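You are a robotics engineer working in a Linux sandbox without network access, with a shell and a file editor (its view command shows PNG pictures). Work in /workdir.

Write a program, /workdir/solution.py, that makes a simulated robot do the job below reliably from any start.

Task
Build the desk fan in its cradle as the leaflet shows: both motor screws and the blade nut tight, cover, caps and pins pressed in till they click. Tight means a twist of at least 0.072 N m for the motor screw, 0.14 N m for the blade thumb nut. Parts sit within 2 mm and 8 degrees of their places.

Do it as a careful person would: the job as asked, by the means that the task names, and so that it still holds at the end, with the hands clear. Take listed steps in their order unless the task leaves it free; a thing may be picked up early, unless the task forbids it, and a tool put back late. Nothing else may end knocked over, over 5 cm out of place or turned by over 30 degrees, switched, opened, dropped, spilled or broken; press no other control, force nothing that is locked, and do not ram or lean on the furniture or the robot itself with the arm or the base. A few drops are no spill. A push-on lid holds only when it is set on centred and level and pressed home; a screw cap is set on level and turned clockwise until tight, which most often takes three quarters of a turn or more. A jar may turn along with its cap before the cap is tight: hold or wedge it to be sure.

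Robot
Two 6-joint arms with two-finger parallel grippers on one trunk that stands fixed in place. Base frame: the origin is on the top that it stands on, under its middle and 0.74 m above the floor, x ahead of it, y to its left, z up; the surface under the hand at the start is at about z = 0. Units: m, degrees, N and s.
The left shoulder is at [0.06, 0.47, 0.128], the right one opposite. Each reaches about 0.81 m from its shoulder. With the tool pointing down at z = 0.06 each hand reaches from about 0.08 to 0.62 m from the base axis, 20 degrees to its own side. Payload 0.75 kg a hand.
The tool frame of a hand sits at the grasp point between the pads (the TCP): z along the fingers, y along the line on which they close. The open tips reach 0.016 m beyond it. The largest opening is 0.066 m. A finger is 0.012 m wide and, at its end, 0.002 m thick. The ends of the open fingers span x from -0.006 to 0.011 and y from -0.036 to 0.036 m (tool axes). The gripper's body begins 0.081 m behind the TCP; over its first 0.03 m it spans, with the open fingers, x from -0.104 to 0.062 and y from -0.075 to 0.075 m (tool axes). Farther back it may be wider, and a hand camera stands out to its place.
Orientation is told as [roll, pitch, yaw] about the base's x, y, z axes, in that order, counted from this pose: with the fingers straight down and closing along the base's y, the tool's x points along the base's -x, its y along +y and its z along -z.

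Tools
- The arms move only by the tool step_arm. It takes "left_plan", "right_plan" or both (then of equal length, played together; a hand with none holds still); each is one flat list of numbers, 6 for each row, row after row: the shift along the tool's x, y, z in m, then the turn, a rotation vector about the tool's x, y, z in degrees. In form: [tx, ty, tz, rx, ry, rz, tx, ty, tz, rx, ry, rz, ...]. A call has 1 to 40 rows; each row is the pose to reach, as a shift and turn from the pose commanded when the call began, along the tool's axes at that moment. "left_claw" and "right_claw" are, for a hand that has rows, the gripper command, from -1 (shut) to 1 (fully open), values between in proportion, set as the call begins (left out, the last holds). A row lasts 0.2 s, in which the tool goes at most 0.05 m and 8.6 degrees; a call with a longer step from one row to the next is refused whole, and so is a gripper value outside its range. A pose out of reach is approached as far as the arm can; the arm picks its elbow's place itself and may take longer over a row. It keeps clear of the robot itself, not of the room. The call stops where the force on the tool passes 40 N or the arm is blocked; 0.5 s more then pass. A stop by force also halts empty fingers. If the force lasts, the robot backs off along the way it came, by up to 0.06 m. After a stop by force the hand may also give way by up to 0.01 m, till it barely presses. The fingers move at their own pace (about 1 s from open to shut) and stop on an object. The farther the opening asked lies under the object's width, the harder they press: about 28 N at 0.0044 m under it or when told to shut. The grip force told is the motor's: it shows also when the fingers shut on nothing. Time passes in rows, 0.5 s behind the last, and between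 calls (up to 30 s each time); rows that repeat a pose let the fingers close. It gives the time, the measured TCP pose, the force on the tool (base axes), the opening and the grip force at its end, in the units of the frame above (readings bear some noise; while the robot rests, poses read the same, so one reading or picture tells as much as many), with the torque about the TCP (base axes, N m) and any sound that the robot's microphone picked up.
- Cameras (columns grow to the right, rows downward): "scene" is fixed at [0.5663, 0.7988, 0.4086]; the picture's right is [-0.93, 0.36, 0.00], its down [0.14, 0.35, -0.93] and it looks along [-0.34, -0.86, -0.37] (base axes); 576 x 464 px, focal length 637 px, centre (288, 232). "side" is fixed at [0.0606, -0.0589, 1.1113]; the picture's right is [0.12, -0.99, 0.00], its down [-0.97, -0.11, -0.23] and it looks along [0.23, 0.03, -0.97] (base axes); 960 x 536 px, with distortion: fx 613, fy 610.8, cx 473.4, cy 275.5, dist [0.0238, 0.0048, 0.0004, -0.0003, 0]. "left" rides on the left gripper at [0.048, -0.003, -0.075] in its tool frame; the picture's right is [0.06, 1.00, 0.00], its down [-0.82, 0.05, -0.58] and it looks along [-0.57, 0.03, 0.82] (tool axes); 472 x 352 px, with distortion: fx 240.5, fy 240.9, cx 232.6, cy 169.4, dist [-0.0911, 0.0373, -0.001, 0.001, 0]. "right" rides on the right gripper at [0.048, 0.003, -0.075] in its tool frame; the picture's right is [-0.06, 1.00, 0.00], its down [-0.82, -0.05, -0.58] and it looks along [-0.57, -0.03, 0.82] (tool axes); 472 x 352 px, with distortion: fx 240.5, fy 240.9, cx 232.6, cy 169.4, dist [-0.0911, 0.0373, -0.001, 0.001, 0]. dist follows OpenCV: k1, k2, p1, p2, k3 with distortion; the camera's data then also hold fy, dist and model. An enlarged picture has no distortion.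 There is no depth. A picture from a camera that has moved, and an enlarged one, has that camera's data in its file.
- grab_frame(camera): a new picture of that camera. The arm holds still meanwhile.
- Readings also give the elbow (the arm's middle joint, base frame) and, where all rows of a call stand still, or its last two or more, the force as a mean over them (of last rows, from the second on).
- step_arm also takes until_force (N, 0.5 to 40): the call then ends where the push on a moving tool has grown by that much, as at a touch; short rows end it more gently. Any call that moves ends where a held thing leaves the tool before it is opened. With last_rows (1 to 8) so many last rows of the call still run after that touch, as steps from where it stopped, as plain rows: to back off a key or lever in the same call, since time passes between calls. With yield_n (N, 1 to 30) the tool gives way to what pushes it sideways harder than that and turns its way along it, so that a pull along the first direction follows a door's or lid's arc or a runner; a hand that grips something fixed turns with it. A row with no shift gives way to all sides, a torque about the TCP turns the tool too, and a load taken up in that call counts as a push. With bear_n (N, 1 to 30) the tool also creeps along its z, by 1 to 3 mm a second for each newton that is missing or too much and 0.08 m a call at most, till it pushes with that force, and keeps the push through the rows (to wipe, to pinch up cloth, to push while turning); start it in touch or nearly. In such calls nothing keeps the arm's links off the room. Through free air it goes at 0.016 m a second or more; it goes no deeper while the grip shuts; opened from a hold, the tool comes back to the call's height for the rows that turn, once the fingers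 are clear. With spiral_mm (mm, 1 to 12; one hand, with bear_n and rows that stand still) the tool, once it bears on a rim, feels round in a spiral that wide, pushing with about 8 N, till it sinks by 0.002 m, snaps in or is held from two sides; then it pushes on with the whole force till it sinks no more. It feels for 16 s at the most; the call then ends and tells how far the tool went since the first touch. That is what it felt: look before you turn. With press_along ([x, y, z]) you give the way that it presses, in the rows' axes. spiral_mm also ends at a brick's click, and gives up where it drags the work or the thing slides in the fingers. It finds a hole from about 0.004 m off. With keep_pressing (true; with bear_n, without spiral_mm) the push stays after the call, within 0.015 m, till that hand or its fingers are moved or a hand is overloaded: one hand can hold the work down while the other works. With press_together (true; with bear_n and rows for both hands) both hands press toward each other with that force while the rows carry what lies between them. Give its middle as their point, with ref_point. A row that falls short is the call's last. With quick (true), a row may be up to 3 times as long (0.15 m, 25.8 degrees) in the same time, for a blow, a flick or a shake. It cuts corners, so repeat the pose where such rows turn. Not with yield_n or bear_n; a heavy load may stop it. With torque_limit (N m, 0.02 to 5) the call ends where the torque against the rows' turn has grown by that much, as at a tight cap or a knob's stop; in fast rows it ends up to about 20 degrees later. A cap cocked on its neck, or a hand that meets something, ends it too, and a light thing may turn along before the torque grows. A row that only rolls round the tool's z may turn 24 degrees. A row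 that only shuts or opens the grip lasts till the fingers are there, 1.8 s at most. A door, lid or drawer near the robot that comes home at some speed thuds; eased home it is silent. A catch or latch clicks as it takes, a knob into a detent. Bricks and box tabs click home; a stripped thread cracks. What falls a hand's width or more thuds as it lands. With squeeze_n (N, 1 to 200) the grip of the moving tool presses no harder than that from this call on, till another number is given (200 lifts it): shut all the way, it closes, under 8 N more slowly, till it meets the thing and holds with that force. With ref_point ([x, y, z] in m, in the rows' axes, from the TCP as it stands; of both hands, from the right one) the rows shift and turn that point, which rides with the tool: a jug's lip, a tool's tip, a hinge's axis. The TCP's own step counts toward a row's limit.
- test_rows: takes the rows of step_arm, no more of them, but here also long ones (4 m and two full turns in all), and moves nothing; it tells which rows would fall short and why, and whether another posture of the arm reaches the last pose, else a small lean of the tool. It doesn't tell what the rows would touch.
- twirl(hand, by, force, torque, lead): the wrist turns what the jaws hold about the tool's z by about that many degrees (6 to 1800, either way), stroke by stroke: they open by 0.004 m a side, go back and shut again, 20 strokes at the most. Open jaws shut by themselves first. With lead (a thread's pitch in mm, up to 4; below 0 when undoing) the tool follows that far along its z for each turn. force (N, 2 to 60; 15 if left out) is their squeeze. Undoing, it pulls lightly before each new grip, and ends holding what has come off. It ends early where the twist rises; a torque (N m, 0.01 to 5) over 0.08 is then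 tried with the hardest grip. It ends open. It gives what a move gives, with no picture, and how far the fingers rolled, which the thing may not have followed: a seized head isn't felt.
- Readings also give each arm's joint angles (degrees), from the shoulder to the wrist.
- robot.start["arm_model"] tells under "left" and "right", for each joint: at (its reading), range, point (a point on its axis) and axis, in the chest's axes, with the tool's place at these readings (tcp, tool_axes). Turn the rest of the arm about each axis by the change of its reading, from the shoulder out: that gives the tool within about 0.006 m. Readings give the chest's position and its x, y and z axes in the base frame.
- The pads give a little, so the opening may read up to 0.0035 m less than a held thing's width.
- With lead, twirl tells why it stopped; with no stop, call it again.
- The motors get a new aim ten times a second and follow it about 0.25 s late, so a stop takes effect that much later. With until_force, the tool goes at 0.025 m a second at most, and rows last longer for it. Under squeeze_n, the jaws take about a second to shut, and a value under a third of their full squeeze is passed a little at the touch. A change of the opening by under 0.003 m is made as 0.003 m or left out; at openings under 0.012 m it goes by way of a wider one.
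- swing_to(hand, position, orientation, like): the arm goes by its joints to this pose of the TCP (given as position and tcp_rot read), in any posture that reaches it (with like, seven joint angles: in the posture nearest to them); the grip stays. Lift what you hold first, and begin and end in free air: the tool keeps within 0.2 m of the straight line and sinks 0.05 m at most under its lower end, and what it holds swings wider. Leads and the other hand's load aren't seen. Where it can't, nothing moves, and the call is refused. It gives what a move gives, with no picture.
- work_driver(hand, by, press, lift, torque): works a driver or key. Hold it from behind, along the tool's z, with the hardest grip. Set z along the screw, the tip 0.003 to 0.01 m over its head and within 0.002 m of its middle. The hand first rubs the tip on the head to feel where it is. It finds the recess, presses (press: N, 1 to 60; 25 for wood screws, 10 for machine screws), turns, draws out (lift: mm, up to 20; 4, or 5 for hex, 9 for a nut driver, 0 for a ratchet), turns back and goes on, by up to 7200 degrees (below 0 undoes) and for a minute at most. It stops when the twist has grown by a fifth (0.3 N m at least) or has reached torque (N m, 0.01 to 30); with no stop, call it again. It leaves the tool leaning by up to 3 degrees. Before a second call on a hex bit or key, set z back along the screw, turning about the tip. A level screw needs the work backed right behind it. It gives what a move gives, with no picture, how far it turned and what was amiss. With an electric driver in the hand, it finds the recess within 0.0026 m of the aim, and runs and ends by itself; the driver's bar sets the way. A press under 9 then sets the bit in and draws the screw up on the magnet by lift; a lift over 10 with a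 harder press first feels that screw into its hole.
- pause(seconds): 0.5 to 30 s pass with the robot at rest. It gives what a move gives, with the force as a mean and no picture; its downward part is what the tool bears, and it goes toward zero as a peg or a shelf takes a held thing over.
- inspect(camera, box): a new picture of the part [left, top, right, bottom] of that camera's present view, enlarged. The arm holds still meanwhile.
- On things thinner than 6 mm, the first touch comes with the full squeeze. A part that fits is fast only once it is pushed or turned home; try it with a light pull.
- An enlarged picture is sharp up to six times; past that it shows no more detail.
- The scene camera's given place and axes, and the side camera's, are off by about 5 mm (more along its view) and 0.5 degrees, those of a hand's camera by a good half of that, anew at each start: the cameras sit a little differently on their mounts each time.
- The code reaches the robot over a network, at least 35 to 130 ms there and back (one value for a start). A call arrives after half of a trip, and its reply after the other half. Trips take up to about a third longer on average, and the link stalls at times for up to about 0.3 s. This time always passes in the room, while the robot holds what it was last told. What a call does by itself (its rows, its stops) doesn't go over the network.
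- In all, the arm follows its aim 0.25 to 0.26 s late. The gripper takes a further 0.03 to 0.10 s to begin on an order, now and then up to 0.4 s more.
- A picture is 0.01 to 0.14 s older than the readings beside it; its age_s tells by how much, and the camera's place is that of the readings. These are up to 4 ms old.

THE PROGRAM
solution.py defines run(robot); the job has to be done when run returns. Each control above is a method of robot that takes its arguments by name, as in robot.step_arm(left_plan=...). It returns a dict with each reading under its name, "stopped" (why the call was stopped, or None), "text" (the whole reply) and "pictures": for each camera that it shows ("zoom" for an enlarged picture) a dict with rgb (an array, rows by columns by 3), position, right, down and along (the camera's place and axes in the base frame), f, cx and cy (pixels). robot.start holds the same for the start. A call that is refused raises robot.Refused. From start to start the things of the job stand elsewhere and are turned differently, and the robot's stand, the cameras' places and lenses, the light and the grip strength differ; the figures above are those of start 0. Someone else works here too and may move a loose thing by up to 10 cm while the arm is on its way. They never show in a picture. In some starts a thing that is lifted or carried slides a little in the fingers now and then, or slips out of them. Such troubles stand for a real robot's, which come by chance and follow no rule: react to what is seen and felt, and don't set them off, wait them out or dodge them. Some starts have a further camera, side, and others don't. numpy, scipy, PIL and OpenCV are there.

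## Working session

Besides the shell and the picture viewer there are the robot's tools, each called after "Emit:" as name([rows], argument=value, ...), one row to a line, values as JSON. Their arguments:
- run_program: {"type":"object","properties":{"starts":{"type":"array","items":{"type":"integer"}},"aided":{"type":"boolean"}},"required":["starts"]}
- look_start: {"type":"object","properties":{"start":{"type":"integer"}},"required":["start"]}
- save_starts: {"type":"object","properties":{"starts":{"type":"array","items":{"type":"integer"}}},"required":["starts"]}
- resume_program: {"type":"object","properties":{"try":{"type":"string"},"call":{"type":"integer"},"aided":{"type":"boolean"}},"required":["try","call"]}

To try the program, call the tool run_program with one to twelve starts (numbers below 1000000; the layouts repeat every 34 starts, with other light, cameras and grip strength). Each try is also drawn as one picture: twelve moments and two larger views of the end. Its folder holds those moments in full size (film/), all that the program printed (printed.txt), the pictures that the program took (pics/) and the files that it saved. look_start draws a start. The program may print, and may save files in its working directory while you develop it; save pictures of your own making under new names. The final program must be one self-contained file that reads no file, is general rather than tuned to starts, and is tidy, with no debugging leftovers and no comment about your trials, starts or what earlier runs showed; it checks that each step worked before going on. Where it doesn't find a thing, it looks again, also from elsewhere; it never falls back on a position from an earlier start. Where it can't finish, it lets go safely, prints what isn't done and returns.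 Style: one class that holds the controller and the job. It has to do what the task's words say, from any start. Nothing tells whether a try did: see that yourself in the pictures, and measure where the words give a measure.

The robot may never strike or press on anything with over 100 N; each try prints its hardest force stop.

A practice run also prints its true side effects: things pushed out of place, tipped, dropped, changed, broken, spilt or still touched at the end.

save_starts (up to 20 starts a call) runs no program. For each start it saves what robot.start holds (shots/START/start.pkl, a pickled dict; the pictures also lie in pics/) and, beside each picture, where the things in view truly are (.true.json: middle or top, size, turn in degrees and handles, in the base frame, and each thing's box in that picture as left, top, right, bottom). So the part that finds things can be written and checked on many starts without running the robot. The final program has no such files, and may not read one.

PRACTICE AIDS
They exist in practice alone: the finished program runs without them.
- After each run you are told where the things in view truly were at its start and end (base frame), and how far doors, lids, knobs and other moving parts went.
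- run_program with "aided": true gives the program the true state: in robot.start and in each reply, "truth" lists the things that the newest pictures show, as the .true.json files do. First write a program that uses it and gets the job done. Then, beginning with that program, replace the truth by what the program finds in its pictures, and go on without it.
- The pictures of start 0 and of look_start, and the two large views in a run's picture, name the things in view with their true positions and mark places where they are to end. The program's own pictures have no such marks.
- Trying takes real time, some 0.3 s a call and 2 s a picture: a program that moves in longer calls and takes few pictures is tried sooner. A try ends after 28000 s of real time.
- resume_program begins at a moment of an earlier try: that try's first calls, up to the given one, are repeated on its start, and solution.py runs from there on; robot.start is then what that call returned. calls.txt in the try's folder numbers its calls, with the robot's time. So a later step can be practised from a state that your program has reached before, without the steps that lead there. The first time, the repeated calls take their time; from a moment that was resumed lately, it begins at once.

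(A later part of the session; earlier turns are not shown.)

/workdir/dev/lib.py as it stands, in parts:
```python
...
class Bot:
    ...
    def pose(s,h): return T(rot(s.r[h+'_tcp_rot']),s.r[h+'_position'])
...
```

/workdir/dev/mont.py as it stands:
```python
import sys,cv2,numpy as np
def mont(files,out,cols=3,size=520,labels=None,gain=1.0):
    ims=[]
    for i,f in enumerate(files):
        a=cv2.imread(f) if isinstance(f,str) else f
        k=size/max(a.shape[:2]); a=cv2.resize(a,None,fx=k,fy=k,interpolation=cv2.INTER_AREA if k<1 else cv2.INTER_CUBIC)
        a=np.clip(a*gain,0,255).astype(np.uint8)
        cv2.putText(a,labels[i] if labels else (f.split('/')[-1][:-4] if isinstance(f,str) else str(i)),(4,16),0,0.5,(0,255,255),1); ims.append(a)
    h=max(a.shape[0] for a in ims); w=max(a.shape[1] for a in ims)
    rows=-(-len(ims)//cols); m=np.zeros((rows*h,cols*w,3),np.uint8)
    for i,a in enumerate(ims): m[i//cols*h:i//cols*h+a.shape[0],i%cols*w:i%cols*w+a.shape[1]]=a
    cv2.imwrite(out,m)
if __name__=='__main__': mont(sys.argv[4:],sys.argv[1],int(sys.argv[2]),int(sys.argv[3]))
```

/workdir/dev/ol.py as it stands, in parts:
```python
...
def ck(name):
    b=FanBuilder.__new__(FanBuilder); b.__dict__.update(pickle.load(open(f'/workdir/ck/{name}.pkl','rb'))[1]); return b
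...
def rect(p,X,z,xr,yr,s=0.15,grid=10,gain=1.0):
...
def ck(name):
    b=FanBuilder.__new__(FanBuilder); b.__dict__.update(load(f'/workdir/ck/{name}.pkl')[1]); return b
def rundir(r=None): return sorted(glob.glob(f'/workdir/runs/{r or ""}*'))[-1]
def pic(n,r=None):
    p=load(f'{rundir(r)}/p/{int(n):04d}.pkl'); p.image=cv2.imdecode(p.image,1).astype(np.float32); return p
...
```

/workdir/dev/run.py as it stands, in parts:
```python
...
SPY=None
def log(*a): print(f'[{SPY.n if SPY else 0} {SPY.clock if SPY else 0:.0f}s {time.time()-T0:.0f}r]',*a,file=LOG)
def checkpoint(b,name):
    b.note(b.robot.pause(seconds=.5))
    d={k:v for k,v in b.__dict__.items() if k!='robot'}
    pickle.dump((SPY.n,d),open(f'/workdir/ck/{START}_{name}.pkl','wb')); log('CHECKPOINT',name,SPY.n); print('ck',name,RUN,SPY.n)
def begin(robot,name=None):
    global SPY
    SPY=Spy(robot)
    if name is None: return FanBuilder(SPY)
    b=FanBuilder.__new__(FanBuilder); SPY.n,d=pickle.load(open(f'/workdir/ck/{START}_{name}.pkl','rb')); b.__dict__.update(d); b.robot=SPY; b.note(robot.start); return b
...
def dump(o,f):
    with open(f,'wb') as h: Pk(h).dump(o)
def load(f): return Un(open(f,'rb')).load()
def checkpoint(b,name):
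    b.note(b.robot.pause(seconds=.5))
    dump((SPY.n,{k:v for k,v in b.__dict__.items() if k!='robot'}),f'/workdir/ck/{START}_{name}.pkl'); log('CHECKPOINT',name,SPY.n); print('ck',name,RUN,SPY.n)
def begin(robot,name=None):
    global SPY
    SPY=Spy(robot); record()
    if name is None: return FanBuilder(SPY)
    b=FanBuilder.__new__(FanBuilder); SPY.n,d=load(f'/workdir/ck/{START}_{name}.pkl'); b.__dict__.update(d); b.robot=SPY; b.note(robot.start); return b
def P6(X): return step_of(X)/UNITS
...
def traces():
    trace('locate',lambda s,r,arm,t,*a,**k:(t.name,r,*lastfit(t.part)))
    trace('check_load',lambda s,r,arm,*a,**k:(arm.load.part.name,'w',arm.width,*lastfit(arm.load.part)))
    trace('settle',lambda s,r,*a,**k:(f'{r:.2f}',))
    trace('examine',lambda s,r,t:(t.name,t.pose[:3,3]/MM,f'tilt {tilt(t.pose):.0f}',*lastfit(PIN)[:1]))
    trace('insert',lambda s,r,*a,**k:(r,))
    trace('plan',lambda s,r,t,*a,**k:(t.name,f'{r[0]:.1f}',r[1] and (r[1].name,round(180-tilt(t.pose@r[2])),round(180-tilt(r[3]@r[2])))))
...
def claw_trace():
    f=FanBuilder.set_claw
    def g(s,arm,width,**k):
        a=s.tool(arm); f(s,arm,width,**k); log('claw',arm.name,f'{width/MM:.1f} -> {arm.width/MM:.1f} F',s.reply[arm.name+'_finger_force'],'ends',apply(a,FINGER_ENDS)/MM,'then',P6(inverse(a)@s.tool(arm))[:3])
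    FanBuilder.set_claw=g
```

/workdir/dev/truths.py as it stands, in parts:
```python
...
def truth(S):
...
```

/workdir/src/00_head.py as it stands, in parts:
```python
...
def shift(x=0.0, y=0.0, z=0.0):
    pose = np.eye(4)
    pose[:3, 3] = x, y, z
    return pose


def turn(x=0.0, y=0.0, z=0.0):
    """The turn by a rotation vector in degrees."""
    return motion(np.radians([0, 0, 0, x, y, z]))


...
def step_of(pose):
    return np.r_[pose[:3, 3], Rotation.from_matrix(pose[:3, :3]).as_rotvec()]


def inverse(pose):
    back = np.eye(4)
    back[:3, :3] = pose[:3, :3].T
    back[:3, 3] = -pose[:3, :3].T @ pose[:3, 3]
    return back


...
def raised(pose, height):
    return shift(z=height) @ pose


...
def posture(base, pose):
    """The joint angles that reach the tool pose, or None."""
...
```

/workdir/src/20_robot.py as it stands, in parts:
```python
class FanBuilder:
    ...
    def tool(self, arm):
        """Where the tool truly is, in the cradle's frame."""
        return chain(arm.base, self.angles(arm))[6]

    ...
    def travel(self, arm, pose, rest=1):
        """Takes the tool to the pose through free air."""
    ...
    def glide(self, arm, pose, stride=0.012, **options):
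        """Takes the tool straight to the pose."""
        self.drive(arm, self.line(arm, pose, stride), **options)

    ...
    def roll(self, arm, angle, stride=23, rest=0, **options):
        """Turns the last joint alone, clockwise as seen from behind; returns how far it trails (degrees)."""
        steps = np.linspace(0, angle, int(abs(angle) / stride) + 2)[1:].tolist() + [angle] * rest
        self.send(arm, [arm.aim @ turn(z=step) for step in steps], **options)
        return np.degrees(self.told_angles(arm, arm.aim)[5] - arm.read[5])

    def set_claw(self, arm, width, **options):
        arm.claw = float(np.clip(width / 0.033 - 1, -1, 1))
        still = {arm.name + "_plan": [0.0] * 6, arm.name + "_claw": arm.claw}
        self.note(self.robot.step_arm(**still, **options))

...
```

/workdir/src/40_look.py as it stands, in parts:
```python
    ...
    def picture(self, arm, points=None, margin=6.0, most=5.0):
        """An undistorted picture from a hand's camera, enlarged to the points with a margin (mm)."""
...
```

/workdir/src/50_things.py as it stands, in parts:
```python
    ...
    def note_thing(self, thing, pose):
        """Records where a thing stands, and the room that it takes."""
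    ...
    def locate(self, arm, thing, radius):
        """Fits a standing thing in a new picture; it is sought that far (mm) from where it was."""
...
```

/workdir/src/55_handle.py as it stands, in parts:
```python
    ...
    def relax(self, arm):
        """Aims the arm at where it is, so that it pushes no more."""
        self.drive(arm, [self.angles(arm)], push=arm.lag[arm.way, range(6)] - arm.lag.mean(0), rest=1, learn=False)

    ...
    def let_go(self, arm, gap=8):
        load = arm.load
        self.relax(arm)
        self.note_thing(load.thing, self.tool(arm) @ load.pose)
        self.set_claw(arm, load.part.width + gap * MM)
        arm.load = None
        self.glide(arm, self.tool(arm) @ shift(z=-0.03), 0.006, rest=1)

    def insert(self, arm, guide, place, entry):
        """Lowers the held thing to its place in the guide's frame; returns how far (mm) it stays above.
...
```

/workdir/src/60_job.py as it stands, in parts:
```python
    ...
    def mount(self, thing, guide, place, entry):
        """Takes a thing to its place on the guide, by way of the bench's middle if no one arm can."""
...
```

View /workdir/data/leaf.png

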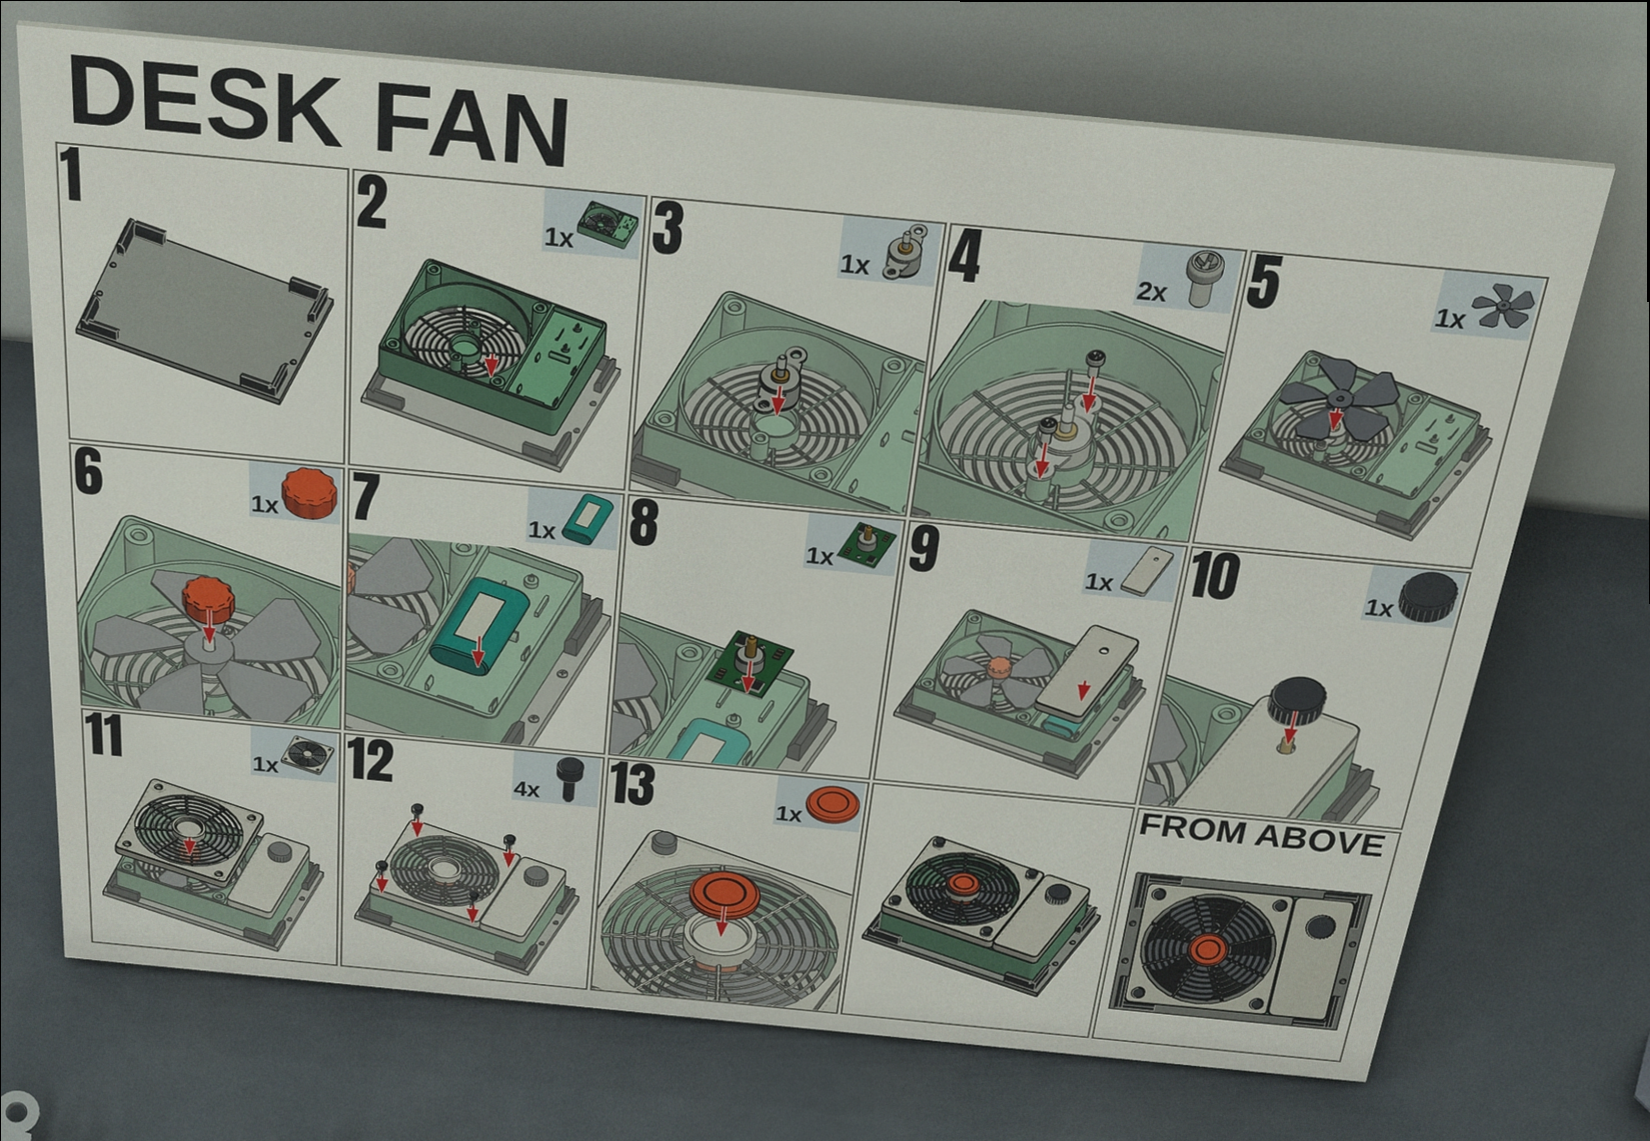

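```bash
cd /workdir; ls runs | tail -15; ls ck; cat dev/see.py dev/lg dev/ol.py dev/truths.py dev/mark.py; cat runs/038_start5/calls.txt | tail -5; ls runs/038_start5; ls shots/5 shots/5/pics
```

```text
026_start5
026_start73
027_start5
028_start5
029_start5
030_start5
031_start5
032_start5
033_start5
034_start5
035_start5
036_start5
037_start5
038_start5
039_start5
0_cal.pkl
17_cal.pkl
5_cal.pkl
5_clear.pkl
5_driven.pkl
5_driver_back.pkl
5_driver_click.pkl
5_driver_out.pkl
5_driver_over.pkl
5_housing.pkl
5_motor.pkl
5_nearly.pkl
5_nut_down.pkl
5_nut_on.pkl
5_over_screw.pkl
5_rotor.pkl
5_screw_free.pkl
5_screw_in.pkl
5_seat.pkl
5_stalled.pkl
5_turned.pkl
"""see.py RUN cols size n1 n2 a-b ... : montage of recorded pictures with their fits (suffix r: raw)"""
from ol import *
r=sys.argv[1] if sys.argv[1]!='.' else None; N=sorted(int(f[:-4]) for f in os.listdir(rundir(r)+'/p')); ims=[];L=[]
for a in sys.argv[4:]:
    raw=a.endswith('r'); a=a.rstrip('r'); lo,hi=map(int,a.split('-')) if '-' in a else (int(a),)*2
    for n in N:
        if lo<=n<=hi: p=pic(n,r); ims.append(shown(p,raw=raw)); L.append(f'{n} '+' '.join(f'{k} {v[0].share:.2f}' for k,v in p.fits.items()))
mont(ims,'/workdir/v/a.png',int(sys.argv[2]),int(sys.argv[3]),L)
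#!/bin/bash
cat $(ls -d /workdir/runs/* | tail -1)/log.txt | grep -v '^ *[~^]*$' | tail -${1:-80}
"""offline helpers for the world-frame code"""
import sys; sys.path.insert(0,'/workdir/dev')
import run
from run import *
from mont import mont
from scipy.spatial import cKDTree
import inspect as _i
B=FanBuilder.__new__(FanBuilder)
def ck(name):
    b=FanBuilder.__new__(FanBuilder); b.__dict__.update(pickle.load(open(f'/workdir/ck/{name}.pkl','rb'))[1]); return b
def defaults(fn): return {k:v.default for k,v in _i.signature(fn).parameters.items()}
def overlay(p,items,scale=1,gain=1.0,crop=None,screens=(),rad=14):
    im=cv2.resize(np.clip(p.image*gain,0,255).astype(np.uint8)[:,:,::-1],None,fx=scale,fy=scale,interpolation=cv2.INTER_CUBIC).copy(); al=[]
    for m,X in items:
        P,D,W=B.edges(m,X,p,screens)
        if not len(P): continue
        u,n,s=B.outline(p,X,P,D); o,c=B.match(p,u,n,W,np.maximum(0.7e-3*s,1.5)); al.append(u)
        for a,oo,cc,ss in zip(u,o,c,s):
            ok=cc>2.5 and abs(oo)<3*np.hypot(.25,.08e-3*ss)
            cv2.circle(im,tuple(np.round(((a+.5)*scale-.5)*16).astype(int)),rad,(255,0,255) if ok else (0,0,255) if cc>2.5 else (0,255,255),-1,cv2.LINE_AA,4)
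    if crop is not None and al:
        u=np.vstack(al)*scale; lo=np.maximum(u.min(0)-crop,0).astype(int); hi=(u.max(0)+crop).astype(int); im=im[lo[1]:hi[1],lo[0]:hi[0]]
    return im.copy()
def rgb(p,gain=1): return np.clip(p.image*gain,0,255).astype(np.uint8)[:,:,::-1].copy()
def refine(fn,par,free,views,reach=(1.5,1.0,0.7,0.5,0.5),slack=(30,30,30,8,8,8),sig=2.0):
    """views: list of [pictures, pose]; fits the parameters named in free together with the poses"""
    par=dict(par); p0=np.array([par[k] for k in free],float)
    for rc in reach:
        m=fn(**par); ms=[fn(**dict(par,**{k:par[k]+1e-3})) for k in free]
        H=np.eye(len(free))/sig**2; g=(p0-[par[k] for k in free])/sig**2
        for v in views:
            r=B.fit(m,v[0],v[1],slack,rc); v[1]=r.pose; v[2:]=[r]
            A=[];b=[];w=[]
            for p in v[0]:
                P,D,W=B.edges(m,v[1],p)
                if not len(P): continue
                u,n,s=B.outline(p,v[1],P,D); o,c=B.match(p,u,n,W,np.maximum(rc*1e-3*s,1.5))
                cols=[]
                for m2 in ms:
                    P2,_,_=B.edges(m2,v[1],p); d,i=cKDTree(P2).query(P)
                    u2=B.project(p,apply(v[1],P2[i]))[0]; cols.append(np.where(d<2e-5,((u2-u)*n).sum(1)/s*1e6,0))
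                for k in range(6):
                    e=np.zeros(6); e[k]=1e-6; u2=B.project(p,apply(v[1]@motion(e),P))[0]; cols.append(((u2-u)*n).sum(1)/s*1e6)
                A.append(np.array(cols).T); b.append(o/s*1e3); nz=np.hypot(.25/s*1e3,.08)
                w.append(np.clip((c-1)/4,0,1)*np.clip(1-(o/s*1e3/np.maximum(rc,4*nz))**2,0,1)**2/(3*nz)**2)
            if not A: continue
            A=np.vstack(A);b=np.concatenate(b);w=np.concatenate(w); N=A.T@(A*w[:,None]); r=A.T@(w*b); k=len(free)
            N[k:,k:]+=np.diag(1/(np.array(slack)*np.r_[1,1,1,[17.45]*3])**2)
            S=N[:k,k:]@np.linalg.inv(N[k:,k:]); H+=N[:k,:k]-S@N[k:,:k]; g=g+r[:k]-S@r[k:]
        d=np.linalg.solve(H,g)
        for k,x in zip(free,d): par[k]+=float(x)
    sd=np.sqrt(np.diag(np.linalg.inv(H)))
    print(', '.join(f'{k}={par[k]:.2f}({s:.2f})' for k,s in zip(free,sd)),'| share',[round(float(v[2].share),2) for v in views])
    return par
def unpack(p): p.image=p.image.astype(np.float32); return p
def closeups(name,starts=(0,5)):
    return [(t,unpack(p)) for S in starts for t,p in pickle.load(open(f'/workdir/data/close{S}.pkl','rb')) if name in t['name']]
def survey(S): return [unpack(p) for p in pickle.load(open(f'/workdir/data/sv{S}.pkl','rb'))]
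def rect(p,X,z,xr,yr,s=0.15,grid=10,gain=1.0):
    xs=np.arange(xr[0],xr[1],s); ys=np.arange(yr[1],yr[0],-s)
    G=np.stack(np.meshgrid(xs,ys),-1); P=np.concatenate([G,np.full(G.shape[:2]+(1,),z)],-1)/1000
    u=B.project(p,apply(X,P))[0].astype(np.float32)
    im=np.clip(cv2.remap(p.image,u,None,cv2.INTER_CUBIC)[:,:,::-1]*gain,0,255).astype(np.uint8).copy(); o=im.copy()
    if grid:
        for x in np.arange(np.ceil(xr[0]/grid)*grid,xr[1],grid):
            i=int(round((x-xr[0])/s)); cv2.line(o,(i,0),(i,len(ys)),(0,0,255),1); [cv2.putText(m,'%g'%x,(i+2,len(ys)-4),0,0.4,(0,255,255)) for m in(im,o)]
        for y in np.arange(np.ceil(yr[0]/grid)*grid,yr[1],grid):
            i=int(round((yr[1]-y)/s)); cv2.line(o,(0,i),(len(xs),i),(0,0,255),1); [cv2.putText(m,'%g'%y,(2,i-2),0,0.4,(0,255,255)) for m in(im,o)]
    return cv2.addWeighted(im,0.75,o,0.25,0)
def ray(p,u):
    C=inverse(p.view); return C[:3,3],unit(C[:3,:3]@np.r_[(np.array(u)-p.centre)/p.f,1])
def tri(*obs):
    A=np.zeros((3,3)); b=np.zeros(3)
    for p,u in obs:
        o,d=ray(p,u); M=np.eye(3)-np.outer(d,d); A+=M; b+=M@o
    return np.linalg.solve(A,b)
def bp(p,u,z):
    o,d=ray(p,u); return o+d*(z-o[2])/d[2]
def ck(name):
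    b=FanBuilder.__new__(FanBuilder); b.__dict__.update(load(f'/workdir/ck/{name}.pkl')[1]); return b
def rundir(r=None): return sorted(glob.glob(f'/workdir/runs/{r or ""}*'))[-1]
def pic(n,r=None):
    p=load(f'{rundir(r)}/p/{int(n):04d}.pkl'); p.image=cv2.imdecode(p.image,1).astype(np.float32); return p
def shown(p,gain=1.2,raw=False):
    im=rgb(p,gain)
    if not raw:
        for n,(r,sc,g) in p.fits.items():
            o=overlay(p,[(MODELS[n],r.pose)],gain=gain,screens=sc,rad=28); m=(o!=rgb(p,gain)).any(2); im[m]=o[m]
    return im
import json,glob,numpy as np
def truth(S):
    out={}
    for f in glob.glob(f'/workdir/shots/{S%34}/pics/*.true.json'):
        for t in json.load(open(f))['things']: out[(t['name'],tuple(t['centre']))]=t
    T=list(out.values()); scr=[t for t in T if t['name']=='motor screw']
    off=np.array([scr[0]['centre'][0]-.133,max(t['centre'][1] for t in scr)-.1,0])
    if len(scr)==1 and off[1]<-.06: off[1]+=.04
    for t in T: t['w']=np.array(t['centre'])-off
    return T,off
from ol import *
ims=[]
for a in sys.argv[1:]:
    p=pic(a); im=rgb(p,1.1)
    for k,c in (('driver',(0,0,255)),('S',(255,0,255))):
        if hasattr(p,k): cv2.circle(im,tuple(np.round(B.project(p,getattr(p,k)[:3,3])[0]*16).astype(int)),32,c,-1,cv2.LINE_AA,4)
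    ims.append(im)
mont(ims,'/workdir/v/a.png',3,480,sys.argv[1:])
399 605.3 s step_arm
400 606.3 s step_arm
401 609.1 s step_arm
402 609.2 s inspect
403 610.2 s pause
calls.txt
fan_built.py
film
film.png
log.txt
p
pics
printed.txt
solution.py
shots/5:
pics
start.pkl

shots/5/pics:
000_left.json
000_left.png
000_left.true.json
000_right.json
000_right.png
000_right.true.json
000_scene.json
000_scene.png
000_scene.true.json
000_side.json
000_side.png
000_side.true.json
```

```bash
cd /workdir/dev; cat > /tmp/a.py <<'E'
from ol import *
b=ck('5_nut_down'); H=b.the(HOUSING)
for t in b.things: print(t.name,P6(t.pose))
best=[]
for r in ('015','016','037'):
    for f in sorted(os.listdir(rundir(r)+'/p')):
        p=pic(int(f[:-4]),r)
        if 'housing' in p.fits: best.append((r,p.n,p.fits['housing'][0].count,p))
print([(r,n,int(c)) for r,n,c,p in best])
ims=[rect(p,p.fits['housing'][0].pose,46,(-75,75),(-104,-34),.12,10,1.4) for r,n,c,p in sorted(best,key=lambda x:-x[2])[:2]]
cv2.imwrite('/workdir/v/a.png',np.vstack(ims))
E
PYTHONPATH=. python3 /tmp/a.py
```

```text
Traceback (most recent call last):
  File "/tmp/a.py", line 1, in <module>
    from ol import *
  File "/workdir/dev/ol.py", line 3, in <module>
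    import run
  File "/workdir/dev/run.py", line 7, in <module>
    exec(compile(SRC,'fan','exec'),globals())
    ~~~~^^^^^^^^^^^^^^^^^^^^^^^^^^^^^^^^^^^^^
  File "fan", line 13, in <module>
    import cv2
ModuleNotFoundError: No module named 'cv2'
```

View /workdir/v/a.png

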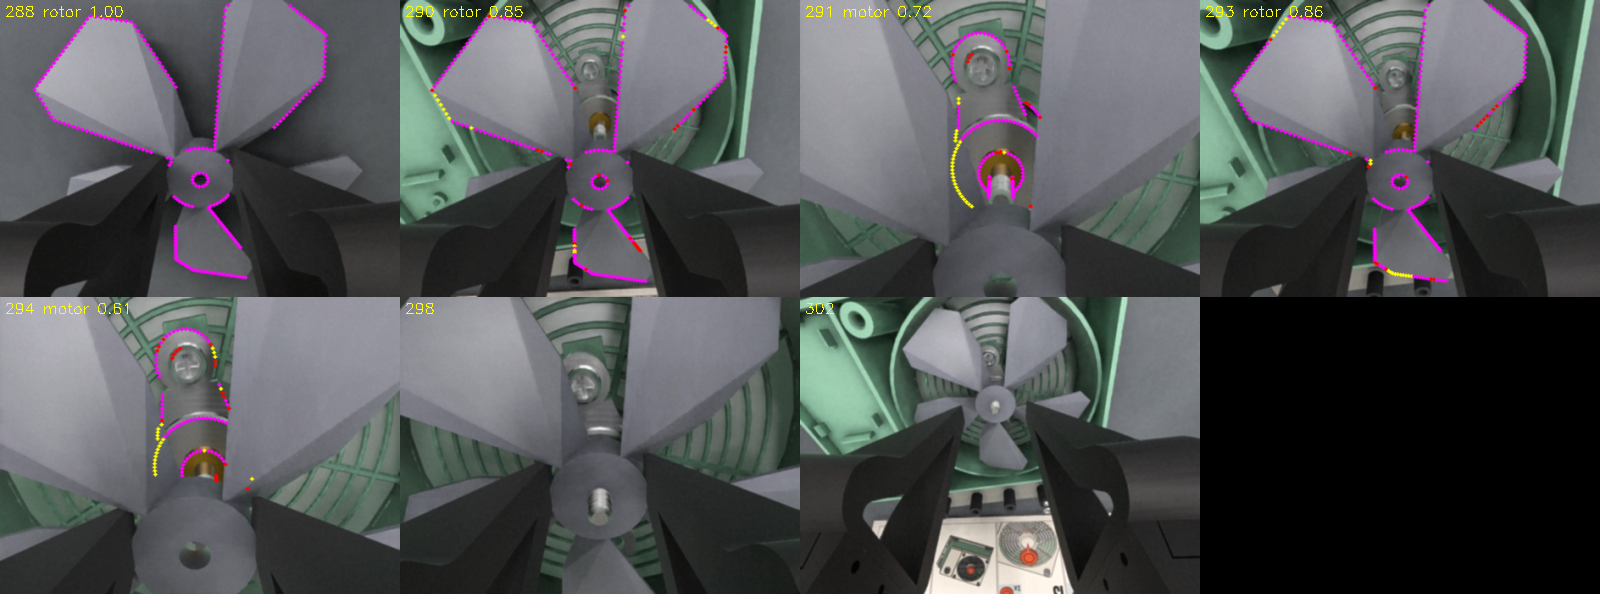

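```bash
cd /workdir/dev; echo $PYTHONPATH; cat > /workdir/dev/py <<'E'
#!/bin/bash
# runs python from stdin inside dev with ol imported
cd /workdir/dev; (echo "from ol import *"; cat) > /workdir/dev/_t.py; python3 /workdir/dev/_t.py "$@"
E
chmod +x py; ./py < /tmp/a.py
```

```text
housing 0 [-0.36 -0.69  7.96  0.31 -0.02  0.24]
motor 1 [-0.74 28.99 11.61  0.   -0.13 -0.03]
rotor 2 [-1.25 29.41 38.43  0.1   0.17  0.16]
battery 3 [232. 319.   0.   0.   0.  50.]
speed board 4 [  80. -181.    0.    0.    0.  -54.]
front guard 5 [-181. -152.    0.   -0.   -0. -141.]
motor screw 6 [-25.99  29.23  23.19  -1.32  -2.48 -30.59]
motor screw 7 [133.  60.  21.   0.   0.   0.]
push pin 8 [-164.17   -0.79    1.55   -0.05  -80.33   -0.06]
push pin 9 [   2.1  -201.28    2.22   59.2   -63.48   70.55]
push pin 10 [ 151.74 -233.82    2.22   -2.09  -79.98   -2.5 ]
push pin 11 [   8.35 -234.33    2.22   65.83  -59.27   78.45]
blade nut 12 [129.2  175.56   2.32  -0.08  -0.12  83.24]
battery cover 13 [-109. -487.    0.   -0.   -0. -120.]
speed wheel cap 14 [  42. -446.    0.   -0.   -0. -148.]
hub cap 15 [  31. -360.    0.   -0.   -0. -113.]
electric driver 16 [ -3.13 424.18   5.91  -0.1    0.14   0.12]
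[('015', 106, 785), ('015', 108, 558), ('015', 113, 335), ('015', 115, 277), ('015', 117, 288), ('015', 126, 523), ('015', 141, 458), ('015', 144, 340), ('015', 150, 447)]
```

View /workdir/v/a.png

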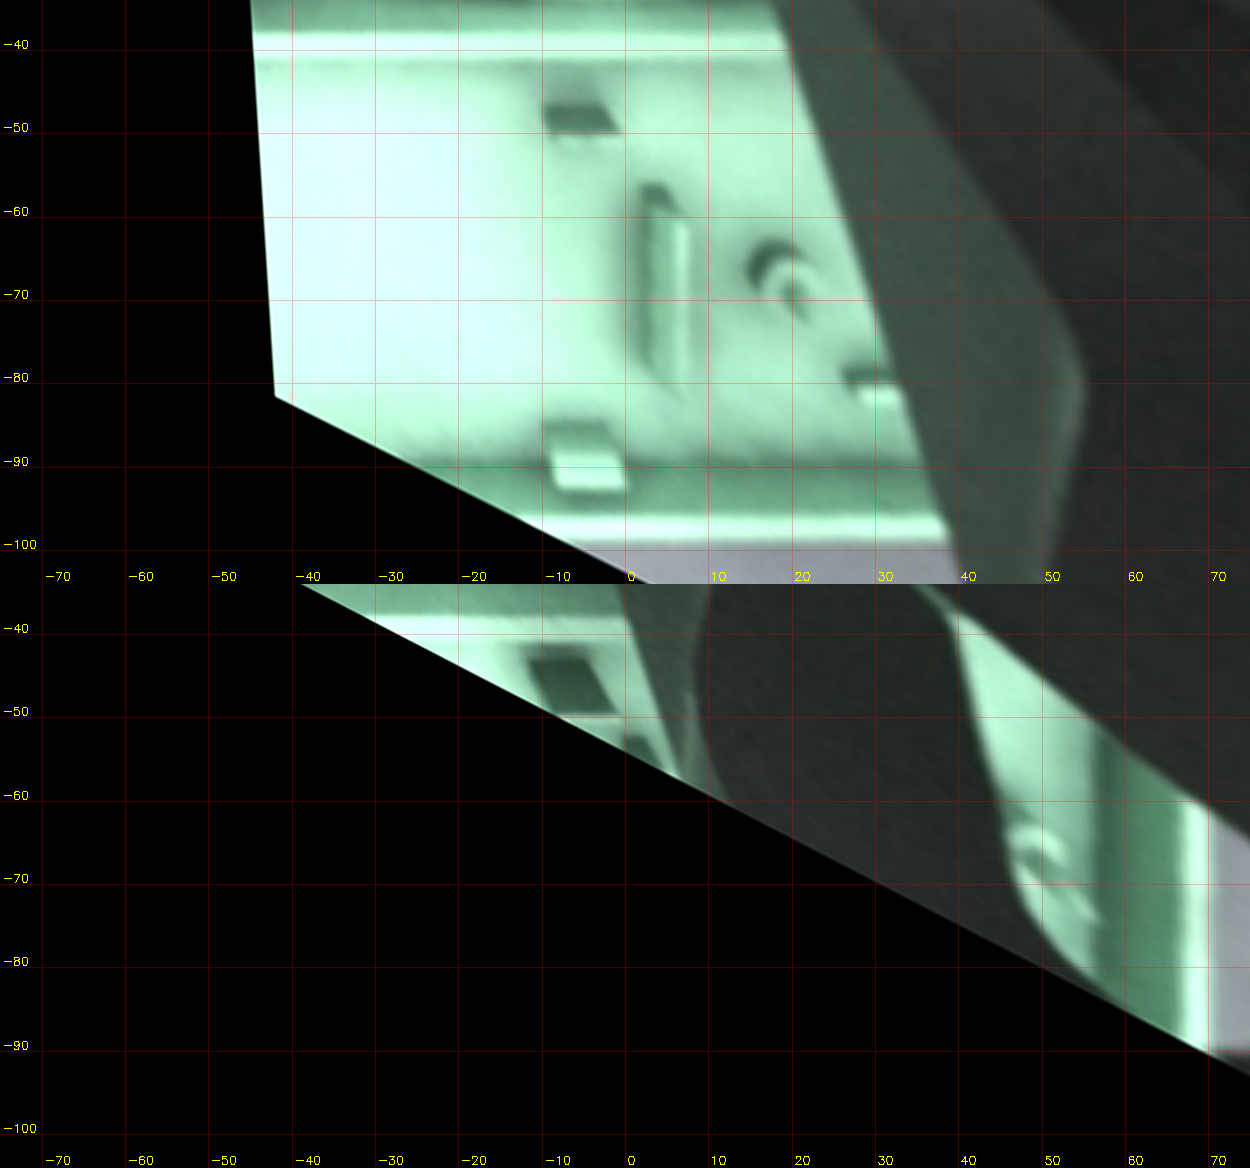

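```bash
cd /workdir; cat >> dev/run.py <<'E'
def T(k):
    """truth in the cradle frame (mm), as last seen"""
    from truths import truth
    off=truth(START)[1]
    return [(t['name'],np.round((np.array(t['centre'])-off)/MM,1).tolist(),t['yaw'],t['tilt']) for t in SPY.truth or () if k in t['name']]
def peek(b,arm,thing,*keys):
    b.picture(arm,[thing.pose[:3,3]],45); log('PEEK',thing.name,P6(thing.pose),*[T(k) for k in keys])
E
cat > solution.py <<'E'
import sys; sys.path.insert(0,'/workdir/dev')
from run import *
@guarded
def run(robot):
    b=begin(robot,'nut_down'); arm=b.left; M=b.the(MOTOR); H=b.the(HOUSING); traces(); claw_trace()
    b.roll(arm,8,stride=2,rest=1)
    b.relax(arm); b.set_claw(arm,.04); b.glide(arm,raised(b.tool(arm),.04),.008)
    b.note_thing(b.the(NUT),M.pose@shift(z=.0371))
    b.locate(arm,H,2)
    arm=b.mount(b.the(BATTERY),H,shift(-.0305,-.072,.039),7); b.let_go(arm,4); peek(b,arm,b.the(BATTERY),'pack','housing')
    checkpoint(b,'battery')
    arm=b.mount(b.the(BOARD),H,shift(.038,-.072,.042),5); b.let_go(arm,8); peek(b,arm,b.the(BOARD),'board','housing')
    checkpoint(b,'board')
    arm=b.mount(b.the(COVER),H,shift(0,-.0705,.040),13); peek(b,arm,H,'cover','housing')
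    checkpoint(b,'cover_on')
E
```

```text
(no output)
```

Emit:
resume_program(try="038_start5", call=403, aided=true)

```text
start 5: the program ran to its end; ended at 776 s after 123 calls; force stops 0; side effects: none; picture: runs/040_start5/film.png
truly, at the start (base frame, m): desk fan housing middle [0.185, 0.204, 0.024], turned 61.0 degrees; eared motor middle [0.203, -0.015, 0.023], turned 95.0 degrees; fan rotor middle [0.533, -0.358, 0.005], turned 110.0 degrees; battery pack middle [0.549, 0.274, 0.009], turned 50.0 degrees; speed board middle [0.397, -0.226, 0.014], turned -54.0 degrees; front guard middle [0.136, -0.197, 0.014], turned -141.0 degrees; motor screw middle [0.45, 0.055, 0.03], turned 0.0 degrees; motor screw middle [0.45, 0.015, 0.03], turned 0.0 degrees; push pin middle [0.272, -0.04, 0.013], turned -72.0 degrees; push pin middle [0.318, -0.262, 0.005], turned -94.0 degrees; push pin middle [0.453, -0.278, 0.005], turned 177.0 degrees; push pin middle [0.327, -0.295, 0.005], turned -84.0 degrees; blade thumb nut middle [0.446, 0.133, 0.007], turned 83.0 degrees; battery cover middle [0.208, -0.532, 0.01], turned -120.0 degrees; speed wheel cap middle [0.359, -0.491, 0.007], turned -148.0 degrees; hub cap middle [0.348, -0.405, 0.005], turned -113.0 degrees
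truly, at the end (base frame, m): desk fan housing middle [0.316, -0.045, 0.032], turned 0.0 degrees; eared motor middle [0.316, -0.017, 0.034], turned 0.0 degrees; fan rotor middle [0.314, -0.017, 0.043], turned 22.0 degrees; battery pack middle [0.287, -0.119, 0.055], turned 0.0 degrees; speed board middle [0.355, -0.118, 0.064], turned 0.0 degrees; front guard middle [0.136, -0.197, 0.014], turned -141.0 degrees; motor screw middle [0.29, -0.016, 0.027], turned 180.0 degrees; motor screw middle [0.45, 0.015, 0.03], turned 0.0 degrees; push pin middle [0.137, -0.046, 0.005], turned -89.0 degrees; push pin middle [0.318, -0.262, 0.005], turned -94.0 degrees; push pin middle [0.453, -0.278, 0.005], turned 177.0 degrees; push pin middle [0.327, -0.295, 0.005], turned -84.0 degrees; blade thumb nut middle [0.316, -0.017, 0.055], turned 90.0 degrees; battery cover middle [0.208, -0.532, 0.01], turned -120.0 degrees; speed wheel cap middle [0.359, -0.491, 0.007], turned -148.0 degrees; hub cap middle [0.348, -0.405, 0.005], turned -113.0 degrees
ck battery 040_start5 476
ck board 040_start5 502
Traceback (most recent call last):
  File "/workdir/dev/run.py", line 88, in run
    try: fn(robot)
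  File "solution.py", line 14, in run
    arm=b.mount(b.the(COVER),H,shift(0,-.0705,.040),13); peek(b,arm,H,'cover','housing')
  File "fan", line 1232, in mount
    self.pick(arm, thing, grasp)
  File "fan", line 1141, in pick
    self.check_load(arm)
  File "/workdir/dev/run.py", line 82, in g
    r=f(s,*a,**k); log(name,*show(s,r,*a,**k)); return r
  File "fan", line 1054, in check_load
    raise Trouble(f"the {part.name} isn't held well")
run.Trouble: the battery cover isn't held well
```

```bash
cd /workdir; dev/lg 70
```

```text
[448 665s 24r] claw left 45.0 -> 45.2 F 0.0 ends [-137.01   59.27    7.4 ] then [-0.52  0.28 -0.18]
[449 667s 25r] plan battery 3 0.0 ('right', 0, 0)
[451 671s 26r] claw right 53.0 -> 53.2 F 0.1 ends [ -90.06 -203.35  197.82] then [ 0.06  0.07 -0.01]
[453 674s 27r] locate battery 3 True share 1.00 n 155 moved [-0.55 -0.63  0.06 -0.03 -0.3   0.02]
[455 676s 28r] locate battery 3 True share 1.00 n 155 moved [ 0.1  -0.05  0.22 -0.16 -0.19  0.  ]
[456 677s 28r] settle 0.74
[457 678s 29r] settle 0.07
[458 679s 29r] claw right 0.0 -> 36.1 F 32.7 ends [-140.29   58.85    5.95] then [0.34 0.07 0.71]
[460 681s 30r] check_load battery w 0.0361 share 1.00 n 127 moved [-0.14  0.11 -0.01 -0.11 -0.1   0.1 ]
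[462 684s 32r] check_load battery w 0.0361 share 1.00 n 127 moved [ 0.09  0.02 -0.08  0.05 -0.09  0.01]
[463 684s 32r] locate housing 0 True share 0.84 n 656 moved [ 0.31  0.37 -0.03 -0.   -0.05 -0.05]
[465 686s 33r] check_load battery w 0.0361 share 1.00 n 127 moved [ 0.08  0.06 -0.17  0.24 -0.04  0.02]
[466 686s 34r] locate housing 0 True share 0.92 n 669 moved [ 0.1  -0.22 -0.08 -0.04 -0.02 -0.02]
[470 691s 35r] settle 0.13
[471 692s 36r] insert [ 1.03 -1.24 -0.5   0.1  -0.06 -0.25]
[473 694s 37r] claw right 41.0 -> 41.0 F 0.1 ends [-29.75 -72.75  51.88] then [ 0.05  1.01 -0.21]
[475 696s 38r] PEEK battery 3 [-29.32 -72.56  46.48   0.19  -0.24  -0.52] [('battery pack', [-30.0, -74.0, 55.0], 0.0, 0)] [('desk fan housing', [-1.0, 0.0, 32.0], 0.0, 0)]
[476 698s 38r] CHECKPOINT battery 476
[476 698s 39r] plan speed board 4 0.0 ('right', 0, 0)
[477 699s 39r] claw right 28.4 -> 28.1 F 0.0 ends [-30.01 -71.33  82.81] then [ 0.13  0.49 -0.81]
[479 703s 41r] locate speed board 4 True share 1.00 n 263 moved [ 0.74  0.65  0.81  0.08 -0.06 -0.21]
[481 704s 41r] locate speed board 4 True share 0.99 n 231 moved [ 0.33 -0.04  0.08  0.07 -0.06  0.  ]
[483 706s 42r] settle 0.31
[485 709s 42r] settle 0.48
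[486 710s 43r] claw right 0.0 -> 14.8 F 32.7 ends [  81.23 -181.04    4.72] then [ 0.65  0.35 -0.22]
[488 712s 44r] check_load speed board w 0.0148 share 0.96 n 154 moved [-1.82  0.2   0.53  0.14  0.04  0.08]
[490 716s 46r] check_load speed board w 0.0148 share 0.90 n 143 moved [ 0.26 -0.12 -0.34 -0.27 -0.12 -0.37]
[491 716s 47r] locate housing 0 True share 0.90 n 296 moved [-0.64 -0.91 -0.13 -0.1  -0.04  0.24]
[493 718s 48r] check_load speed board w 0.0148 share 0.89 n 142 moved [ 0.14  0.02 -0.15  0.07 -0.07  0.16]
[494 718s 48r] locate housing 0 True share 0.85 n 236 moved [ 0.39 -0.05  0.08 -0.17 -0.1  -0.1 ]
[496 720s 49r] settle 0.27
[497 722s 50r] insert [-0.15  0.36  0.08  0.07  0.1  -0.08]
[499 724s 52r] claw right 24.4 -> 24.7 F 0.1 ends [ 38.39 -72.28  54.58] then [-0.19 -0.1  -0.  ]
[501 726s 53r] PEEK speed board 4 [ 37.93 -72.18  50.57  -0.2   -0.23  -0.19] [('speed board', [38.0, -73.0, 64.0], 0.0, 0)] [('desk fan housing', [-1.0, 0.0, 32.0], 0.0, 0)]
[502 727s 53r] CHECKPOINT board 502
[502 727s 53r] plan battery cover 13 1.9 ('right', 0, 0)
[503 728s 53r] claw right 66.0 -> 66.1 F 0.0 ends [ 38.33 -72.04  82.84] then [ 0.09  0.   -0.6 ]
[504 733s 55r] TEXT right hand out of reach, approached as far as the arm can: row 20 (row 20: the arm would meet the robot's body; short by 0.004 m and 1.0 degrees)
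[505 733s 56r] locate battery cover 13 True share 0.97 n 201 moved [-0.92  1.89  0.14  0.11 -0.09 -0.3 ]
[506 734s 56r] TEXT right hand out of reach, approached as far as the arm can: row 1 (row 1: the arm would meet the robot's body; short by 0.012 m and 1.0 degrees)
[507 734s 57r] locate battery cover 13 True share 0.97 n 201 moved [-0.06  0.07 -0.08  0.06 -0.01 -0.04]
[508 735s 57r] TEXT right hand out of reach, approached as far as the arm can: row 3 (row 3: the arm would meet the robot's body; short by 0.005 m and 0.0 degrees)
[509 737s 57r] TEXT right hand out of reach, approached as far as the arm can: row 4 (row 4: the arm would meet the robot's body; short by 0.009 m and 0.0 degrees)
[510 738s 58r] TEXT right hand out of reach, approached as far as the arm can: row 5 (row 5: the arm would meet the robot's body; short by 0.011 m and 0.0 degrees)
[511 740s 58r] TEXT right hand out of reach, approached as far as the arm can: row 4 (row 4: the arm would meet the robot's body; short by 0.004 m and 0.0 degrees)
[512 742s 59r] TEXT right hand out of reach, approached as far as the arm can: row 7 (row 7: the arm would meet the robot's body; short by 0.005 m and 0.0 degrees)
[514 746s 61r] TEXT right hand out of reach, approached as far as the arm can: row 7 (row 7: the arm would meet the robot's body; short by 0.004 m and 0.0 degrees)
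[518 754s 64r] TEXT right hand out of reach, approached as far as the arm can: row 8 (row 8: the arm would meet the robot's body; short by 0.003 m and 0.0 degrees)
[519 757s 64r] settle 40.50
[520 762s 65r] TEXT right hand out of reach, approached as far as the arm can: row 21 (row 21: the arm would meet the robot's body; short by 0.006 m and 0.0 degrees)
[521 764s 66r] TEXT right hand out of reach, approached as far as the arm can: row 7 (row 7: the arm would meet the robot's body; short by 0.008 m and 1.0 degrees)
[522 766s 67r] TEXT right hand out of reach, approached as far as the arm can: row 11 (row 11: the arm would meet the robot's body; short by 0.008 m and 1.0 degrees)
[523 769s 68r] TEXT right hand out of reach, approached as far as the arm can: row 12 (row 12: the arm would meet the robot's body; short by 0.006 m and 1.0 degrees)
[524 772s 68r] TEXT right hand out of reach, approached as far as the arm can: row 12 (row 12: the arm would meet the robot's body; short by 0.004 m and 0.0 degrees)
[524 772s 68r] settle 82.78
[525 774s 69r] claw right 0.0 -> 0.0 F 23.6 ends [-183.7  -456.39  114.36] then [ 0.01 -0.09  1.  ]
[526 776s 69r] Traceback (most recent call last):
  File "/workdir/dev/run.py", line 88, in run
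    try: fn(robot)
  File "solution.py", line 14, in run
    arm=b.mount(b.the(COVER),H,shift(0,-.0705,.040),13); peek(b,arm,H,'cover','housing')
  File "fan", line 1232, in mount
    self.pick(arm, thing, grasp)
  File "fan", line 1141, in pick
    self.check_load(arm)
  File "/workdir/dev/run.py", line 82, in g
    r=f(s,*a,**k); log(name,*show(s,r,*a,**k)); return r
  File "fan", line 1054, in check_load
    raise Trouble(f"the {part.name} isn't held well")
run.Trouble: the battery cover isn't held well
```

```bash
cd /workdir; cat > solution.py <<'E'
import sys; sys.path.insert(0,'/workdir/dev')
from run import *
@guarded
def run(robot):
    b=begin(robot,'board'); arm=b.right; rng=np.random.default_rng(1); out=[]
    b.set_claw(arm,.066)
    b.travel(arm,shift(*arm.base[:2,3],.15)@shift(.3,.05)@DOWN)
    n=0
    while n<500:
        az=rng.uniform(-25,70); r=rng.uniform(.07,.22); z=rng.uniform(.01,.14); yaw=rng.uniform(-160,160); lean=rng.normal(0,14,2)
        def X(r): return shift(*arm.stand[:2,3],z)@turn(z=az)@shift(r)@turn(*lean)@turn(z=yaw)@DOWN
        q=posture(arm.stand,X(r))
        if q is None: continue
        rows=[step_of(inverse(arm.aim)@p)/(1,1,1,DEG,DEG,DEG) for p in (X(.3),X(r))]
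        try: rep=robot.test_rows(right_plan=np.ravel(rows).tolist())
        except robot.Refused as e: log('ref',e); continue
        n+=1; out.append((az,r,z,yaw,lean,q,rep['text']))
        if n<5: log({k:v for k,v in rep.items() if k!='pictures'})
    pickle.dump(out,open('/workdir/data/self.pkl','wb'))
E
```

```text
(no output)
```

Emit:
resume_program(try="040_start5", call=502, aided=false)

```text
start 5: the program ran to its end; ended at 761 s after 502 calls; force stops 0; side effects: none; picture: runs/041_start5/film.png
truly, at the start (base frame, m): desk fan housing middle [0.185, 0.204, 0.024], turned 61.0 degrees; eared motor middle [0.203, -0.015, 0.023], turned 95.0 degrees; fan rotor middle [0.533, -0.358, 0.005], turned 110.0 degrees; battery pack middle [0.549, 0.274, 0.009], turned 50.0 degrees; speed board middle [0.397, -0.226, 0.014], turned -54.0 degrees; front guard middle [0.136, -0.197, 0.014], turned -141.0 degrees; motor screw middle [0.45, 0.055, 0.03], turned 0.0 degrees; motor screw middle [0.45, 0.015, 0.03], turned 0.0 degrees; push pin middle [0.272, -0.04, 0.013], turned -72.0 degrees; push pin middle [0.318, -0.262, 0.005], turned -94.0 degrees; push pin middle [0.453, -0.278, 0.005], turned 177.0 degrees; push pin middle [0.327, -0.295, 0.005], turned -84.0 degrees; blade thumb nut middle [0.446, 0.133, 0.007], turned 83.0 degrees; battery cover middle [0.208, -0.532, 0.01], turned -120.0 degrees; speed wheel cap middle [0.359, -0.491, 0.007], turned -148.0 degrees; hub cap middle [0.348, -0.405, 0.005], turned -113.0 degrees
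truly, at the end (base frame, m): desk fan housing middle [0.316, -0.045, 0.032], turned 0.0 degrees; eared motor middle [0.316, -0.017, 0.034], turned 0.0 degrees; fan rotor middle [0.314, -0.017, 0.043], turned 22.0 degrees; battery pack middle [0.287, -0.119, 0.055], turned 0.0 degrees; speed board middle [0.355, -0.118, 0.064], turned 0.0 degrees; front guard middle [0.136, -0.197, 0.014], turned -141.0 degrees; motor screw middle [0.29, -0.016, 0.027], turned 180.0 degrees; motor screw middle [0.45, 0.015, 0.03], turned 0.0 degrees; push pin middle [0.137, -0.046, 0.005], turned -89.0 degrees; push pin middle [0.318, -0.262, 0.005], turned -94.0 degrees; push pin middle [0.453, -0.278, 0.005], turned 177.0 degrees; push pin middle [0.327, -0.295, 0.005], turned -84.0 degrees; blade thumb nut middle [0.316, -0.017, 0.055], turned 90.0 degrees; battery cover middle [0.208, -0.532, 0.01], turned -120.0 degrees; speed wheel cap middle [0.359, -0.491, 0.007], turned -148.0 degrees; hub cap middle [0.348, -0.405, 0.005], turned -113.0 degrees
```

```bash
cd /workdir; dev/lg 8 | cut -c1-600; dev/py <<'E'
import re,collections
o=pickle.load(open('/workdir/data/self.pkl','rb'))
print(collections.Counter(re.sub(r'[-\d.]+','#',t[-1])[:260] for t in o).most_common(12))
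E
```

```text
[504 732s 40r] {'stopped': None, 'text': 'every row is in reach', 'every row is in reach': ''}
[504 732s 40r] {'stopped': None, 'text': 'every row is in reach', 'every row is in reach': ''}
[504 732s 40r] {'stopped': None, 'text': 'every row is in reach', 'every row is in reach': ''}
[504 732s 40r] {'stopped': None, 'text': 'every row is in reach', 'every row is in reach': ''}
[('every row is in reach', 311), ("right hand would fall short: row # (row #: the arm would meet the robot's body; short by # m and # degrees; no clear posture reaches the last pose from here)", 122), ("right hand would fall short: row # (row #: the arm would meet the robot's body; short by # m and # degrees; no clear posture reaches the last pose from here; it does with the tool turned by [#, #, #] degrees about the base axes)", 44), ('right hand would fall short: row #, # (row #: joint # at its end (# is at the shoulder); short by # m and # degrees; another posture of the arm reaches the last pose)', 14), ('right hand would fall short: row #, # (row #: joint # at its end (# is at the shoulder); short by # m and # degrees; no clear posture reaches the last pose from here)', 5), ('right hand would fall short: row #, # (row #: joint # at its end (# is at the shoulder); short by # m and # degrees; no clear posture reaches the last pose from here; it does with the tool turned by [#, #, #] degrees about the base axes)', 4)]
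```

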